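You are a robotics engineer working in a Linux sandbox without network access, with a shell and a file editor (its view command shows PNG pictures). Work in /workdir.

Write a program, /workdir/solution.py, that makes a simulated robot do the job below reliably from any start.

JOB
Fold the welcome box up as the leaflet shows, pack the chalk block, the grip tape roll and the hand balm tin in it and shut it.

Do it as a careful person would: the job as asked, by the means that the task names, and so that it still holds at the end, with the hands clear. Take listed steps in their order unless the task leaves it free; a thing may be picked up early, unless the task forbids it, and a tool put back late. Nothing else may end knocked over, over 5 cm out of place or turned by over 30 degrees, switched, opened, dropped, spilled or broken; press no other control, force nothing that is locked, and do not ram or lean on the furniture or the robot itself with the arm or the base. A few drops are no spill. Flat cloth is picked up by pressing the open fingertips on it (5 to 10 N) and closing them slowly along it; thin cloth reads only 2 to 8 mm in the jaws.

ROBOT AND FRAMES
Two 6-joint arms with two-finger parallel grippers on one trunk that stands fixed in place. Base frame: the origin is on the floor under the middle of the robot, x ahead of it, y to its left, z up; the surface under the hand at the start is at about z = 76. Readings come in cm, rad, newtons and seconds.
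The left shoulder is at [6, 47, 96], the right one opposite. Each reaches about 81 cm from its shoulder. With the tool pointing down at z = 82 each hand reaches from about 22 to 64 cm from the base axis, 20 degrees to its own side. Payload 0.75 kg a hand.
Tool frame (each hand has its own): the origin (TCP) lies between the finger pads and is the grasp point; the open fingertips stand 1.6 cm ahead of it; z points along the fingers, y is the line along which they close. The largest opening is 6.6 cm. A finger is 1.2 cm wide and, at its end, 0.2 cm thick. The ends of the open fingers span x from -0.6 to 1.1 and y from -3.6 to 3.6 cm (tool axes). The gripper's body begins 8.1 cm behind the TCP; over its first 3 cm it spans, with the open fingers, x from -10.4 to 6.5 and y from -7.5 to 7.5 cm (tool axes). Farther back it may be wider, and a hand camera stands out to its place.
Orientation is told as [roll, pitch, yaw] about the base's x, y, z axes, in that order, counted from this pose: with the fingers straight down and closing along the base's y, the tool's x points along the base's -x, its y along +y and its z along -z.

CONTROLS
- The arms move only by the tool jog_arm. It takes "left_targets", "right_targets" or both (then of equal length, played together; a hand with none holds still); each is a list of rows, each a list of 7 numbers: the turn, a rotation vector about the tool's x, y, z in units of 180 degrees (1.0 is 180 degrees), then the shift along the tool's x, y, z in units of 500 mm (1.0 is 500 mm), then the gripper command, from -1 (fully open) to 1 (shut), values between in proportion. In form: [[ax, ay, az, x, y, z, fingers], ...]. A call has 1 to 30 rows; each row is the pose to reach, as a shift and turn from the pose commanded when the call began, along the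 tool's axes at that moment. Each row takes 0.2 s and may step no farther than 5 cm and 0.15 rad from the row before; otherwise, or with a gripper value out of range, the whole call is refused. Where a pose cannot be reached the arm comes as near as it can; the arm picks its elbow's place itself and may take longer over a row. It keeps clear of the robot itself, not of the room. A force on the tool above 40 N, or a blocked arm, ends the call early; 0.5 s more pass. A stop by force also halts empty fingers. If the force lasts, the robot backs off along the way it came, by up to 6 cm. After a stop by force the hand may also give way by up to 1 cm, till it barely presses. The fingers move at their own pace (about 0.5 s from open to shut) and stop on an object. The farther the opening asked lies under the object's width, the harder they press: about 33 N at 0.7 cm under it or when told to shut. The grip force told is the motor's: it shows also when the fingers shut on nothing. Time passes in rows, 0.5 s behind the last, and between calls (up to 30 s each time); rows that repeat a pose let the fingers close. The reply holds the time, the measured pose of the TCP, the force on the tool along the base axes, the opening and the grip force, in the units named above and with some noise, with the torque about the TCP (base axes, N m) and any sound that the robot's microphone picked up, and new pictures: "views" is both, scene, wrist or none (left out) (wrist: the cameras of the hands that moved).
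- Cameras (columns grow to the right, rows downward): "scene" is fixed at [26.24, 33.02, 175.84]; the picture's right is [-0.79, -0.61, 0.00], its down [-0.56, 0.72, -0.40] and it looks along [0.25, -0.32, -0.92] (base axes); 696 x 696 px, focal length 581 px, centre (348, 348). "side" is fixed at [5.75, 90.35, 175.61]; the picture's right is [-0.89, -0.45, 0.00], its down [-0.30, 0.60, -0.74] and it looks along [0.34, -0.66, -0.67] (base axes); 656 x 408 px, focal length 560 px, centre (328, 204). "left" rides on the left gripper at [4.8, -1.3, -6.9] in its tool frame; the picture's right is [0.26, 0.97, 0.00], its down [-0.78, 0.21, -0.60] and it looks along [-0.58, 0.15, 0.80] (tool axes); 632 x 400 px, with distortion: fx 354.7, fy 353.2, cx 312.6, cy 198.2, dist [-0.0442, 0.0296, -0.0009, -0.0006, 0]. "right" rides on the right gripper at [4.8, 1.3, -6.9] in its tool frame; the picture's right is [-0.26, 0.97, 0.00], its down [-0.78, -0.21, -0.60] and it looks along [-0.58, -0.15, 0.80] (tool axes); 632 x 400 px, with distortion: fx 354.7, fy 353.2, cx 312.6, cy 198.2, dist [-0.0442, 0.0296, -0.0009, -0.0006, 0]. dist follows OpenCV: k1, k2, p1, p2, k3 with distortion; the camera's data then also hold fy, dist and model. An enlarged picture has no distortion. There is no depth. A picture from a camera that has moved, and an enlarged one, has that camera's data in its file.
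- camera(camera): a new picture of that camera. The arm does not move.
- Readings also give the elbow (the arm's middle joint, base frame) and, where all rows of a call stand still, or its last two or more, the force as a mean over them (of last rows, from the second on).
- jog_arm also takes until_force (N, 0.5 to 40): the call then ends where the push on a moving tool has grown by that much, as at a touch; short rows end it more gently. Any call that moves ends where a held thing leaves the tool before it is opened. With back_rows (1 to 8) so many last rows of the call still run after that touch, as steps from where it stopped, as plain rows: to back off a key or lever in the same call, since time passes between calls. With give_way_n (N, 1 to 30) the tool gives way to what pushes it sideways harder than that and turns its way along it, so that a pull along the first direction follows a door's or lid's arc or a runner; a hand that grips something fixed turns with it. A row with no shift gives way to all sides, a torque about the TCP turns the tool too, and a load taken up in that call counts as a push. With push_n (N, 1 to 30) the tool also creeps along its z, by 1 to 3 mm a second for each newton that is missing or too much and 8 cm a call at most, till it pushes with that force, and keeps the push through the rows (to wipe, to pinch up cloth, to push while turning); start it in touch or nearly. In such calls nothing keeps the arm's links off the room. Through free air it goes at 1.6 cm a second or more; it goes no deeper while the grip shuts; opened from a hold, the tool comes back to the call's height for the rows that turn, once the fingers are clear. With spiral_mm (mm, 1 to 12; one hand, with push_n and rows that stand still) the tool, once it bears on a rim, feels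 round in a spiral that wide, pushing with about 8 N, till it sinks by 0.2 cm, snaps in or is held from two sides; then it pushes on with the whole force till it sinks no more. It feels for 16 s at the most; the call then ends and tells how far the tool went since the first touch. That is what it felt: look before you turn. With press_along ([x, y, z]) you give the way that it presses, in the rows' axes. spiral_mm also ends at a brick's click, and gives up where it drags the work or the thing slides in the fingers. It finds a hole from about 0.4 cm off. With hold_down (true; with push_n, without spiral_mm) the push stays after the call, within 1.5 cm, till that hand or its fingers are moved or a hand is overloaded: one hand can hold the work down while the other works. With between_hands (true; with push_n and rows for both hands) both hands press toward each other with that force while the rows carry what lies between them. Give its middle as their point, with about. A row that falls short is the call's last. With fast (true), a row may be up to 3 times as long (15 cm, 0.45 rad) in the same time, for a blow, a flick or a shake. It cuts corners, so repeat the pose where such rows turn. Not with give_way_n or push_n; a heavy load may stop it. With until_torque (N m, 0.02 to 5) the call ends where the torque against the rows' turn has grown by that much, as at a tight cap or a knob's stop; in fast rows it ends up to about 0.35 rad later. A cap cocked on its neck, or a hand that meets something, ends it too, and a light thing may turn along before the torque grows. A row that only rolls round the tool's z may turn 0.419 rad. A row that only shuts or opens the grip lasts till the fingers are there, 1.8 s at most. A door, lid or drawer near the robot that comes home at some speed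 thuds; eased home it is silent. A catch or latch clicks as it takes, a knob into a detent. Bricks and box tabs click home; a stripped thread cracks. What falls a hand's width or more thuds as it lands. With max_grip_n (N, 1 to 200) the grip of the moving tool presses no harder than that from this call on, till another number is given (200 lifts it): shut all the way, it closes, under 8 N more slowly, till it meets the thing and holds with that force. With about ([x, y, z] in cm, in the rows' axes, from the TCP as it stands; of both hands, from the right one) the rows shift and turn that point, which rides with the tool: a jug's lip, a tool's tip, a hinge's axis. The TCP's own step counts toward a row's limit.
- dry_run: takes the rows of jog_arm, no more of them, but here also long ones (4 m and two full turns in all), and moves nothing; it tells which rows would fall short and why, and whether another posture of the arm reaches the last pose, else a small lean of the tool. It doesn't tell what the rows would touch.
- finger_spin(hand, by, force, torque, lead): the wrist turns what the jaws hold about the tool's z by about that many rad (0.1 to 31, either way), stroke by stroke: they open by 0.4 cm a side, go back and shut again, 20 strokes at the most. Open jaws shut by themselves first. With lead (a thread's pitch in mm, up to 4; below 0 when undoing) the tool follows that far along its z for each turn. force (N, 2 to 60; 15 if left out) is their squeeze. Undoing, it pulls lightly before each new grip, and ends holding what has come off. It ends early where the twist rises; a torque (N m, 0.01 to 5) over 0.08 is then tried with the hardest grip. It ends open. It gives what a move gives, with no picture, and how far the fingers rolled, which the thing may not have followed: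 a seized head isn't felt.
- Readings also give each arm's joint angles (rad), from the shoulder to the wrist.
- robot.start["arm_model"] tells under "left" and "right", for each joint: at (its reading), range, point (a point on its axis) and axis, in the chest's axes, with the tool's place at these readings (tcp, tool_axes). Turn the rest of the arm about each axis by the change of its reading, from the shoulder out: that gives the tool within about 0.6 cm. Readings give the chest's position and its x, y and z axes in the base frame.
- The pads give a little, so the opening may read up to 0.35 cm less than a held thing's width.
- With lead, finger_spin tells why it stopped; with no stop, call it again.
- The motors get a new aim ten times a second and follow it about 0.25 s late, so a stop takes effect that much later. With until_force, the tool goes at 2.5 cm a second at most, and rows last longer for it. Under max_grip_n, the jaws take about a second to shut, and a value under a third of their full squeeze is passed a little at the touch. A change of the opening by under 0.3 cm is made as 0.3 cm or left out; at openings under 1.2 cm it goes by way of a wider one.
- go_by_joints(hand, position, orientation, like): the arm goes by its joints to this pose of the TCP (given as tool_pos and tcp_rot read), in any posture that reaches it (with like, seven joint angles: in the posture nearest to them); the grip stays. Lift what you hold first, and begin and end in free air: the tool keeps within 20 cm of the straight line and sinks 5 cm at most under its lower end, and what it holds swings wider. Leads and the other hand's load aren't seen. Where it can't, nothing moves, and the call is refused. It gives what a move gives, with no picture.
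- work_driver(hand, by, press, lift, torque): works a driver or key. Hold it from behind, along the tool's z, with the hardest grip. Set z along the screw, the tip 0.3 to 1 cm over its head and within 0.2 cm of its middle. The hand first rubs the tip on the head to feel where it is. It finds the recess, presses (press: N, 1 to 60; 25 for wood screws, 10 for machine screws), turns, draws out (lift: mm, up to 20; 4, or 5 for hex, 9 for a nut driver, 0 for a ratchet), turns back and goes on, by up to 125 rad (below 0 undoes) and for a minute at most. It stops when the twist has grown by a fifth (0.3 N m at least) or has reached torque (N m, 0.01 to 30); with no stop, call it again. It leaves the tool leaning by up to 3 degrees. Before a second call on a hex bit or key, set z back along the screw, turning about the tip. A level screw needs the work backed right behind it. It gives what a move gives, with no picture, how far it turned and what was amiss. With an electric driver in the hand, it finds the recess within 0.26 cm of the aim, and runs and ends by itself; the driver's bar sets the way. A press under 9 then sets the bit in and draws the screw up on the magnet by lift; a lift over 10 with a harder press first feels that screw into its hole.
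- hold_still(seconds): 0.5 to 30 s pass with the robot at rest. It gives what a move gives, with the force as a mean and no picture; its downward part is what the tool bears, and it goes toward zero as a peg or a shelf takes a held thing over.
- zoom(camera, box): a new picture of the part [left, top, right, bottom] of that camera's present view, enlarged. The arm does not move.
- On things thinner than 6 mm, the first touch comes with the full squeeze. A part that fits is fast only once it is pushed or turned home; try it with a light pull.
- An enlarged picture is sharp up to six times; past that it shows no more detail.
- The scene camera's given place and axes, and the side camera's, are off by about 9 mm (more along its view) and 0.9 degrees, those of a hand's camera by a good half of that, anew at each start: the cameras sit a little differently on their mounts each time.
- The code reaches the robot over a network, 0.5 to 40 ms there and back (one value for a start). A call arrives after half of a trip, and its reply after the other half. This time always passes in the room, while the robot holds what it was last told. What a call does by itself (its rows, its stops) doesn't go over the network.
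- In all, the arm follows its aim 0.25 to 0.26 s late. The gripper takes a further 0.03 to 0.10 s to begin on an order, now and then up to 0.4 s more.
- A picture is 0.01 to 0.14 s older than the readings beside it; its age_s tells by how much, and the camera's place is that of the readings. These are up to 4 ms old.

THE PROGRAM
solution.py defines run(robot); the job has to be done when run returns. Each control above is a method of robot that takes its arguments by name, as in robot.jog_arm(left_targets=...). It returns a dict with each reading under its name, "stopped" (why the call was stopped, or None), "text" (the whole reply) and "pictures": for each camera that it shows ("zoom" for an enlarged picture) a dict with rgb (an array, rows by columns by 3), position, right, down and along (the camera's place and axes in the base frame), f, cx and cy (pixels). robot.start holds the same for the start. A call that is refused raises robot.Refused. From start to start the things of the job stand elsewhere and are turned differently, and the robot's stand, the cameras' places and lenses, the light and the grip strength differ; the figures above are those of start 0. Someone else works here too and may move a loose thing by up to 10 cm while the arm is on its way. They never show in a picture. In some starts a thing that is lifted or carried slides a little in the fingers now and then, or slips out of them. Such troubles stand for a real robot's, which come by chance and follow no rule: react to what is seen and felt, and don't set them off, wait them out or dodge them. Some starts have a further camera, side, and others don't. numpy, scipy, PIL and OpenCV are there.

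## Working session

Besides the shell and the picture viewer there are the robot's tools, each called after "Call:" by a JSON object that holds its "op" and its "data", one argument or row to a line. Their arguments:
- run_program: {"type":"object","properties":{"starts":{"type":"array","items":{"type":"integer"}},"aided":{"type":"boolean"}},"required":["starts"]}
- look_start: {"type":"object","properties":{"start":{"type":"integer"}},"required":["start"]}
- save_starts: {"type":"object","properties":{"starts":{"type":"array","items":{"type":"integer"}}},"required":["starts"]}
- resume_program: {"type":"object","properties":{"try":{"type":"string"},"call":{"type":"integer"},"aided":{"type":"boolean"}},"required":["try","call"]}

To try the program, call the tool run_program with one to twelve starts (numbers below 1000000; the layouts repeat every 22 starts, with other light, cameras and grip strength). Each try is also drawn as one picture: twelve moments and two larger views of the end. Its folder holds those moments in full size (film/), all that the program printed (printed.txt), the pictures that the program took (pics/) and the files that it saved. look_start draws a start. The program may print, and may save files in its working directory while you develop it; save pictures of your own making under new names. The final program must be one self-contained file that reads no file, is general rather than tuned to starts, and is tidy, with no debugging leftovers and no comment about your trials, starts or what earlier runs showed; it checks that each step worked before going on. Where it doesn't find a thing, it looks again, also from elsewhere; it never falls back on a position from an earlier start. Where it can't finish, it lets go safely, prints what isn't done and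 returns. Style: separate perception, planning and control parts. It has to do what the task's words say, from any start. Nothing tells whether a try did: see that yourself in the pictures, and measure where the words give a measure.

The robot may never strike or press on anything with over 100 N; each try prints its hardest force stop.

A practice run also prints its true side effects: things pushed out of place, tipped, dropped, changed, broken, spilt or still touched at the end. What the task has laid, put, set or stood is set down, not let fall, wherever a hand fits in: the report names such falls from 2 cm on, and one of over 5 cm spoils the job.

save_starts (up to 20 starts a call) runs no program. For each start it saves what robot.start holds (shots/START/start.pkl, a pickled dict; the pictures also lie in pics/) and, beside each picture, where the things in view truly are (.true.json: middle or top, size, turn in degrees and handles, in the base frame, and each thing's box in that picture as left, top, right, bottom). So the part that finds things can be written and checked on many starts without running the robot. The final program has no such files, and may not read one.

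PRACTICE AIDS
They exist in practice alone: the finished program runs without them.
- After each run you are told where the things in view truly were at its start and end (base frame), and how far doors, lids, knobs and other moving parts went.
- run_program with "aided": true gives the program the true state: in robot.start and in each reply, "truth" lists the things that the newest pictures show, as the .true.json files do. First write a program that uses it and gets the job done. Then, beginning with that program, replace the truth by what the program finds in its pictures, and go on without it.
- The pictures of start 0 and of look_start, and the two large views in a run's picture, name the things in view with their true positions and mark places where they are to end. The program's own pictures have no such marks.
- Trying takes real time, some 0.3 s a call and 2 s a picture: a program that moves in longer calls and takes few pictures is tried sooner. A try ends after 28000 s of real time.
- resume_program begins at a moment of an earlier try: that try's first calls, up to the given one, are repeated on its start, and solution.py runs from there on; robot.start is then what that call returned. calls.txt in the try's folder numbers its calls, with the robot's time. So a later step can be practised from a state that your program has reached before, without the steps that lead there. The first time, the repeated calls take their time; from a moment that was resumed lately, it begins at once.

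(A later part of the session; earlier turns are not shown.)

```bash
cd /workdir && ls && cat e.py && cat e_job.py
```

```text
a_geo.py
b_see.py
b_see_old.py
c_plan.py
cal0.py
crop.py
d_hand.py
dev.py
e.py
e_job.py
e_roll.py
e_shut.py
fit0.py
fitarm.py
geo.py
lg.sh
lib0.py
lib1.py
mk.py
mk.sh
montage.py
old
pics
plot.py
rect.py
runs
shots
solution.py
start0
sub.py
t2.py
t3.py
t_col.py
t_data.py
t_find.py
t_goods.py
t_log.py
t_obs.py
t_plan.py
t_see.py
top.py
v
def trial(job):
    VERBOSE[0] = True
    job.tracker.lock(LOCKED)
    job.pack_all(); save(job, 'packed')
    job.keep_at = lambda *a: None
    job.shut(); overview(job)

# ----------------------------------------------------------------------------------------------
# Control: looking
# ----------------------------------------------------------------------------------------------

class Lookout:
    """Takes the cameras to where they are needed, and keeps what is known of the box and the goods."""

    VIEWS = {'left': ((0, 10, 0), (-90, 5, 30), (90, 5, -30), (0, -15, 0), (-90, 5, -30), (90, 5, 30), (0, 30, 0)),
             'right': ((0, -15, 0), (-90, 5, 45), (90, 5, -45), (-45, -15, 30), (45, -15, -30), (0, -35, 0))}

    def __init__(self, robot):
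        self.robot = robot
        self.left, self.right = Hand(robot, 'left'), Hand(robot, 'right')
        self.tracker = Tracker({'left': self.left.model, 'right': self.right.model}, Box(45, 20, 0))
        self.clutter, self.goods = None, {}

    @property
    def box(self):
        return self.tracker.box

    @property
    def clear_height(self):
        return max(self.box.height + 3, TABLE + 9)

    def view(self, camera, reply=None):
        return self.tracker.view_of(camera, self.robot.camera(camera=camera)['pictures'][camera], reply)

    def overview(self):
        self.left.park()
        self.right.park()
        return self.view('scene')

    def view_by(self, hand, pose):
        (self.right if hand is self.left else self.left).park()
        hand.travel(pose, self.clear_height, wait=1)
        return self.view(hand.name, hand.reply)

    def survey(self):
        """Finds the flat blank, and what else is on the table."""
        for _ in range(3):
            view = self.overview()
            self.tracker.expect(TableMap(view, view.given).find(self.box, np.arange(-180, 180, 4.0)))
            if self.tracker.observe(view):
                break
        self.clutter = TableMap(view, self.tracker.pose_of(view)).clutter(self.box)

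    def calibrate(self, hand, target):
        """Looks at the box from many sides, which shows how far the hand truly is from where it is read."""
        seen = 0
        for twist, lean, roll in self.VIEWS[hand.name]:
            pose = view_from(hand.model, self.box.at(*target), twist, 24, lean, roll, self.box.height + 3)
            seen += bool(pose) and self.tracker.observe(self.view_by(hand, pose))
        if seen < 2:
            raise Trouble('the %s hand does not make out the box' % hand.name)

    def inspect(self, target, *names):
        """Looks at a point of the box, from ever other places, until the box and these creases are made out."""
        hand, seen = self.left, False
        local = (target - self.box.origin) @ self.box.axes
        for twist in (0, -80, 80, None, 0, -40, 40, -120):
            if twist is None:
                seen = seen or self.relocate()
                continue
            pose = view_from(hand.model, self.box.at(*local), twist, 26, 10, lowest=self.box.height + 3)
            if pose and self.tracker.observe(self.view_by(hand, pose)):
                seen = True
                if all(self.tracker.doubt(name) < 2 for name in names):
                    return
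        if not seen:
            raise Trouble('the box is not made out')

    def relocate(self):
        """Seeks the box all round where it should be; tells whether it is found."""
        self.tracker.expect(self.box, 7.0, stirred=2.0)
        return self.tracker.observe(self.overview())

    def sight(self, view, name, near, spread):
        """Seeks a good in a picture and notes where it is."""
        good = GoodsFinder(view, self.tracker.pose_of(view)).find(name, near, spread)
        if good is not None:
            self.goods[name] = good
        return good

    def seek(self, name):
        """Finds a good where it was last, or else anywhere that an arm reaches: from above, then with each hand."""
        near = self.goods[name].place if name in self.goods else np.array([42.0, -5.0, TABLE + BOARD])
        if self.sight(self.overview(), name, near, 28):
            return self.goods[name]
        for hand, x, y in ((self.right, *near[:2]), (self.left, *self.box.origin[:2]), (self.right, 36, -8), (self.right, 52, -12),
                           (self.left, 36, 8), (self.left, 52, 12)):
            pose = view_from(hand.model, np.array([max(x, 36), y, TABLE]), 0, 32, lowest=self.box.height + 3)
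            if pose and self.sight(self.view_by(hand, pose), name, near, 28):
                return self.goods[name]
        raise Trouble('the %s is not found' % name)


# ----------------------------------------------------------------------------------------------
# Control: the job
# ----------------------------------------------------------------------------------------------

SIDES = 'left side', 'right side'
LOCKED = {'front': 89.5, 'top': 88, 'inner': 92, 'left side': 89.3, 'right side': 89.3, 'left front ear': 90, 'right front ear': 90}


class Job(Lookout):

    def tow(self, name, x, y, yaw):
        """Takes the box by a side wall, which that also stands up, and slides it to about this place."""
        hand = self.left
        route = [self.box] + slide_route(self.clutter, self.box, self.box.moved(x, y, yaw), hand.model.shoulder)
        setting, held = easiest(hand.model, [towing(route, name, facing) for facing in (1, -1)], lambda plan: plan[1])
        hand.travel(setting[0], self.box.height + 2)
        hand.follow(setting[1:], pace=1.5)
        hand.follow(held[:1], wait=3, max_grip_n=20)
        hand.follow(held[1:], pace=1.5)
        hand.let_go(3.0, 5)
        self.tracker.expect(route[-1], 1.5, stirred=2.0)
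        self.inspect(self.box.at(0, 3))

    def keep_at(self, x, y, yaw, slack):
        """Tows the box to this place unless it is within so many cm of it."""
        for _ in range(2):
            if norm(self.box.origin[:2] - (x, y)) + abs(wrap(self.box.yaw - yaw)) / 4 <= slack:
                return
            self.tow(max(SIDES, key=lambda name: min(self.box.angles[name], 65)), x, y, yaw)
            slack += 4

    def stroke(self, setting, stroke, pinching=False, dwell=0):
        """Sets a tip down, bends a flap, and comes back as far as the flap springs back."""
        hand, steps = self.left, list(stroke.values())
        hand.travel(setting[0], self.box.height + 2)
        if pinching:
            whole = (hand.follow(setting[1:], pace=0.4, wait=1) and hand.grip(0, wait=5, max_grip_n=8)
                     and hand.follow([step.using(0) for step in steps]))
        else:
            whole = (hand.follow(setting[1:2], pace=1.5) and hand.follow(setting[2:] + steps[:1], pace=0.5, wait=2, max_grip_n=8)
                     and hand.follow([step for angle, step in stroke.items() if angle < 100] or steps[:1], pace=0.5)
                     and hand.follow([step for angle, step in stroke.items() if angle >= 100] or steps[-1:], pace=0.5, wait=1,
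                                     max_grip_n=20))
        self.note('bent to %.0f' % max(stroke))
        if whole:
            if dwell:
                self.robot.hold_still(seconds=dwell)
            back = [step.using(force=step.force / 3) for angle, step in stroke.items() if angle > 0.55 * max(stroke) - 12]
            hand.follow(back[::-2])
        hand.let_go(min(hand.gap + 0.8, OPEN))

    def stances(self, name):
        return [Jaws(self.box, name, facing, lean) for lean in (0, -12, 12, -24, 24) for facing in (1, -1)]

    def easiest_stance(self, stances):
        return easiest(self.left.model, stances, lambda jaws: sweep(jaws, SHAPES[jaws.name], 26, 138)[1].values())

    def fold_flap(self, name, least, top, dwell=8, place=None):
        """Bends a flap as far as the top angle, again and again, until it rests at the least angle or more."""
        for _ in range(10):
            if self.box.angles[name] >= least:
                return
            if place:
                self.keep_at(*place)
            rest, jaws = self.box.angles[name], self.easiest_stance(self.stances(name))
            if rest < 8:
                overhang = max(4.75 * cosd(self.box.angles['top']), 0) if name == 'front' else 0.0
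                self.stroke(*pinch(jaws, SHAPES[name], max(rest, 0), overhang), pinching=True)
            else:
                self.stroke(*sweep(jaws, SHAPES[name], rest, top), dwell=dwell)
            self.tracker.expect(self.box, 1.0, [((name,), 0, 110)] + [(('top',), 55, 105)] * (name == 'front'), 1.0)
            self.inspect(jaws.pivot - 3 * jaws.out, name)
        if self.box.angles[name] < least - 4:
            raise Trouble('the %s does not stay up' % name)

    def fold_ear(self, name, least, top, dwell=0):
        for _ in range(4):
            if self.box.angles[name] >= least:
                return
            plans = [ear_sweep(self.box, name, facing, self.box.angles[name], top) for facing in (1, -1)]
            self.stroke(*easiest(self.left.model, plans), dwell=dwell)
            self.tracker.expect(self.box, 1.0, [((name,), 0, 110)], 2.0)
            self.inspect(self.box.crease(name)[0], name)
        if self.box.angles[name] < least - 4:
            raise Trouble('the %s does not stay in' % name)

    def find_blank(self):
        self.survey()
        self.tracker.lock({'inner': 0})
        self.calibrate(self.left, (0, 3))

    def fold_sides(self):
        """One side is raised where the blank lies; it is the handle by which the blank comes to a free place."""
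        if max(self.box.angles[name] for name in SIDES) < 45:
            self.fold_flap(self.easiest_stance(self.stances(SIDES[0]) + self.stances(SIDES[1])).name, 45, 146)
        self.keep_at(42, 30, 0, 3)
        for name in SIDES:
            self.fold_flap(name, 80, 146, place=(41, 30, 0, 8))

    def fold_ears(self):
        for name in ('left front ear', 'left back ear', 'right front ear', 'right back ear'):
            self.keep_at(41, 30, 0, 8)
            self.fold_ear(name, 65, 145)

    def fold_front(self):
        """The crease below the wall's top is bent while the card still lies flat, where the table backs it."""
        if self.box.angles['front'] < 8:
            self.fold_flap('top', 76, 172, place=(40, 34, 0, 10))
        self.fold_flap('front', 42, 92, place=(40, 37, 0, 11))

    def roll_over(self):
        for name in SIDES:
            self.tow(name, 40, 22, 5)
        self.calibrate(self.right, (0, 0))
        for _ in range(3):
            self.left.clicks = 0
            self.press_inner_wall()
            for along in (4.5, -4.5):
                if 0 < self.left.clicks < 2:
                    self.seat_tabs(Jaws(self.box, 'front', 1, 0, along), True)
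            if self.left.clicks:
                self.tracker.lock(LOCKED)
                self.tracker.expect(self.box, 1.0, stirred=2.0)
                return self.inspect(self.box.at(0, 0))
            self.tracker.lock({})
            self.tracker.expect(self.box, 1.5, [(('front',), 35, 92), (('top',), 60, 100), (('inner',), 0, 95)], 3.0)
            self.inspect(self.box.at(0, -5), 'front')
            self.keep_at(40, 22, 5, 2.5)
        raise Trouble('the tabs do not click home')

    def press_inner_wall(self):
        """The left hand holds the front wall up, the right presses the inner wall over the ears, the left takes it home."""
        left, right, box = self.left, self.right, self.box
        jaws = Jaws(box, 'front', 1, 20, -2.3)
        (setting, holding), (around, squeeze) = holding_up(jaws, box.angles['front']), squeezing(box, jaws)
        pressing = easiest(right.model, [pressing_over(box, tilt, lean) for tilt in range(10, 50, 5) for lean in (25, 32)])
        left.park()
        right.travel(pressing[0].withdrawn(9, 0), TABLE + 18)
        left.travel(setting[0], box.height + 2)
        left.follow(setting[1:2], pace=1.5)
        left.follow(setting[2:] + holding[:1], pace=0.5, wait=2, max_grip_n=8)
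        left.follow(holding, pace=0.5, wait=1); self.note('held')
        right.follow(pressing, pace=0.3, wait=1); self.note('pressing')
        left.let_go(OPEN, 5)
        left.travel(around[0], TABLE + 7)
        left.follow(around[1:] + squeeze[:2], pace=0.4, wait=1, max_grip_n=200); self.note('on it')
        right.follow([pressing[-1].withdrawn(12)], pace=1.5)
        for step in squeeze[2:]:
            left.follow([step], pace=0.3, wait=1)
        self.note('down')
        self.seat_tabs(jaws)

    def seat_tabs(self, jaws, anew=False):
        """Squeezes the double wall at its foot and rocks it, so that the tabs drop into their slots."""
        hand = self.left
        if anew:
            around = jaws.middle(-0.3, 0.3, 90, 3.5)
            hand.travel(around.withdrawn(6), TABLE + 7)
            hand.follow([around])
        hand.grip(0, wait=6, max_grip_n=200)
        for roll in (6, 0, 6, 0):
            hand.follow([jaws.middle(0.2 - hand.gap / 2, 0.25 + hand.gap / 2 * sind(roll), 90 - roll, 0)], pace=0.3, wait=2)
        self.note('squeezed %.2f' % hand.gap)
        hand.grip(1.6)
        hand.let_go(3.0)

    def fold_lid_flaps(self):
        self.fold_flap('right wing', 86, 150, place=(42, 26, -3, 4))
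        self.fold_flap('left wing', 86, 150, place=(45, 26, -8, 4))
        self.fold_flap('flap', 50, 112, 0, (44, 25, -5, 6))

    def raise_back(self):
        """The right hand holds the box down while the left lifts the lid by its flap."""
        left, right = self.left, self.right
        for _ in range(3):
            if self.box.angles['back'] < 15:
                self.keep_at(43, 26, -5, 5)
                for name in ('left back ear', 'right back ear'):
                    self.fold_ear(name, 83, 150, 8)
            self.keep_at(41, 20, -12, 2)
            box = self.box
            pin = easiest(right.model, [pinning(box, tilt, lean) for tilt in range(25, 55, 5) for lean in (10, 20, 30)])
            setting, lift, crease = easiest(left.model, [lifting(box, facing, lean) for lean in (25, 15) for facing in (-1, 1)])
            left.travel(setting[0], box.height + 4)
            right.travel(pin[0].withdrawn(9, 0), TABLE + 18)
            right.follow(pin[:1], pace=1.5)
            right.follow(pin[1:], wait=2)
            left.follow(setting[1:])
            left.follow(lift[:1], wait=4, max_grip_n=20)
            if left.follow(lift, wait=1):
                self.note('raised')
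                self.robot.hold_still(seconds=8)
                left.follow(crease[:9], wait=5); self.note('creased')
                left.follow(crease[9:], wait=1)
            left.let_go(3.0)
            right.follow([pin[0], pin[0].withdrawn(9)], pace=1.5)
            self.tracker.expect(box.bent({'back': 46, 'lid': 25}), 0.7, [(('back',), 0, 70), (('lid',), 0, 60)], 2.0)
            self.inspect(box.at(0, 5, 4), 'back', 'lid')
            if self.box.angles['back'] > 35 and self.box.angles['back'] + self.box.angles['lid'] > 60:
                return
        raise Trouble('the back wall does not stay up')

    def carry(self, hand, name, ways, place, facing, height):
        """Looks at a good from close by, takes it and sets it down at a place. Tells whether it was set down."""
        def plan(good, way):
            held, laid = gripping(good.place, *way[:2]), gripping(place, facing, way[1])
            return held.withdrawn(8, way[2]).shifted(3 * held.axes[:, 0]), held, laid, laid.shifted(height * UP)

        def chosen(good):
            way = easiest(hand.model, ways(good), lambda way: plan(good, way), 0.15)
            return way[2], plan(good, way)

        was = self.goods[name]
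        good = self.sight(self.view_by(hand, chosen(was)[1][0]), name, was.place, 12)
        if good is None or norm(good.place - was.place) > 2.5:
            (good or was).place[2] = TABLE + BOARD / 2
            return False
        opening, (_, held, laid, _) = chosen(good)
        hand.follow([held.withdrawn(5, opening), held.using(opening)], wait=1)
        if hand.lag[2] < 0.8 and hand.grip(0, wait=6, max_grip_n=15) and hand.gap > 2.0:
            self.note('taken', hand.name)
            above = Step([*laid.tip[:2], TABLE + 0.75 + height], laid.axes, 0)
            self.goods[name] = Good(name, *(good.place + place) / 2)
            if hand.travel(above, above.tip[2]) and hand.gap > 2.0:
                hand.follow([laid.using(force=-2 * UP)], pace=0.8, wait=1)
                hand.settle(laid.using(force=-2 * UP))
                self.note('laid', hand.name)
                opening, width = hand.gap + 1.0, hand.gap
                hand.grip(opening)
                hand.let_go(opening, 7)
                self.goods[name] = Good(name, *place, facing + 90 * (width > 4.4))
                return True
        hand.let_go(opening, 7)
        return False

    def pack(self, name):
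        """The left hand packs a good; what lies beyond its reach the right hand brings nearer first."""
        left, right = self.left, self.right
        for _ in range(8):
            others = [good for good in self.goods.values() if good.name != name]
            slot = slot_for(self.box, name, [good for good in others if inside(self.box, good, 9.0, 7.5)])

            def ways(hand, tilts):
                return lambda good: grasps(hand.model, good, others, self.box, tilts)

            good = self.goods[name]
            reach = max(ease(left.model, [gripping(good.place, *way[:2]).withdrawn(back) for back in (0, 8)])
                        for way in ways(left, (10, 25))(good))
            if reach > 0.12:
                done = self.carry(left, name, ways(left, (10, 18, 25)), slot, self.box.yaw, 5.6)
                if done:
                    self.tracker.expect(self.box, 0.5, stirred=1.0)
                    self.inspect(self.box.at(0, 1))
                    good = self.sight(self.view('left', left.reply), name, slot, 9)
                    if good and inside(self.box, good):
                        return
                    done = good is not None
            else:
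                spot = handover_place(self.clutter, self.box, others + [good], (left.model.shoulder, right.model.shoulder))
                facing = atan2d(*(spot - left.model.shoulder)[1::-1]) + 90
                done = self.carry(right, name, ways(right, (10, 20, 30, 40)), spot, facing, 4.6)
            if not done and self.goods[name] is good or not done:
                self.seek(name)
        raise Trouble('the %s is not in the box' % name)

    def pack_all(self):
        view = self.overview()
        for name in Good.SHAPES:
            if name not in self.goods and not self.sight(view, name, np.array([42.0, -5.0, TABLE + BOARD]), 28):
                self.seek(name)
        for name in Good.SHAPES:
            if not inside(self.box, self.goods[name]):
                self.pack(name)

    def shut(self):
        """The left hand brings the lid down against the right, which then tucks the flap in and presses the lid home."""
        left, right = self.left, self.right
        for _ in range(3):
            self.keep_at(41, 20, -12, 5)
            box = self.box
            setting, stroke = easiest(left.model, [cupping(box, facing, lean) for lean in (0, 15, -15, 30, -30) for facing in (-1, 1)])
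            stop, tuck, press = easiest(right.model, [tucking(box, tilt) for tilt in (40, 45, 50, 55)], enough=0.2)
            left.travel(setting[0], box.height + 3)
            right.travel(stop[0].withdrawn(6), TABLE + 18)
            right.follow(stop, wait=1)
            left.follow(setting[1:], pace=1.5)
            left.follow([step for lid, step in stroke.items() if lid < 65], pace=0.6, wait=1); self.note('lid 62')
            away = stop[0].shifted(-2.5 * box.axes[:, 1])
            right.follow([stop[0], away, away.shifted((tuck[0].tip - away.tip) * UP), tuck[0]], pace=1.5)
            right.follow(tuck[1:2], pace=0.5); self.note('on flap', 'right')
            right.follow(tuck[2:-1], pace=0.4, wait=1); self.note('flap in', 'right')
            right.follow(tuck[-1:], pace=0.4, wait=2); self.note('flap down', 'right')
            left.follow([step for lid, step in stroke.items() if lid > 65], pace=0.4, wait=1)
            right.follow([tuck[-1].shifted(-1.0 * box.axes[:, 1]), tuck[-1].withdrawn(4)], pace=0.6, wait=1); self.note('off', 'right')
            right.follow(press, pace=0.6, wait=1)
            right.settle(press[-1]); self.note('pressed', 'right')
            self.robot.hold_still(seconds=8)
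            left.let_go(OPEN, 12)
            right.follow([press[0], press[0].withdrawn(8)])
            shut = box.bent({'back': 87.5, 'lid': 92.5, 'flap': 87})
            self.tracker.expect(shut, 0.8, [(('back',), 55, 90), (('lid',), 40, 97)], 2.0)
            self.inspect(box.at(0, 0, 4), 'lid')
            if self.box.angles['back'] + self.box.angles['lid'] > 175:
                return
            break
        raise Trouble('the lid does not stay shut')

    def note(self, what, camera='left'):
        pass
```

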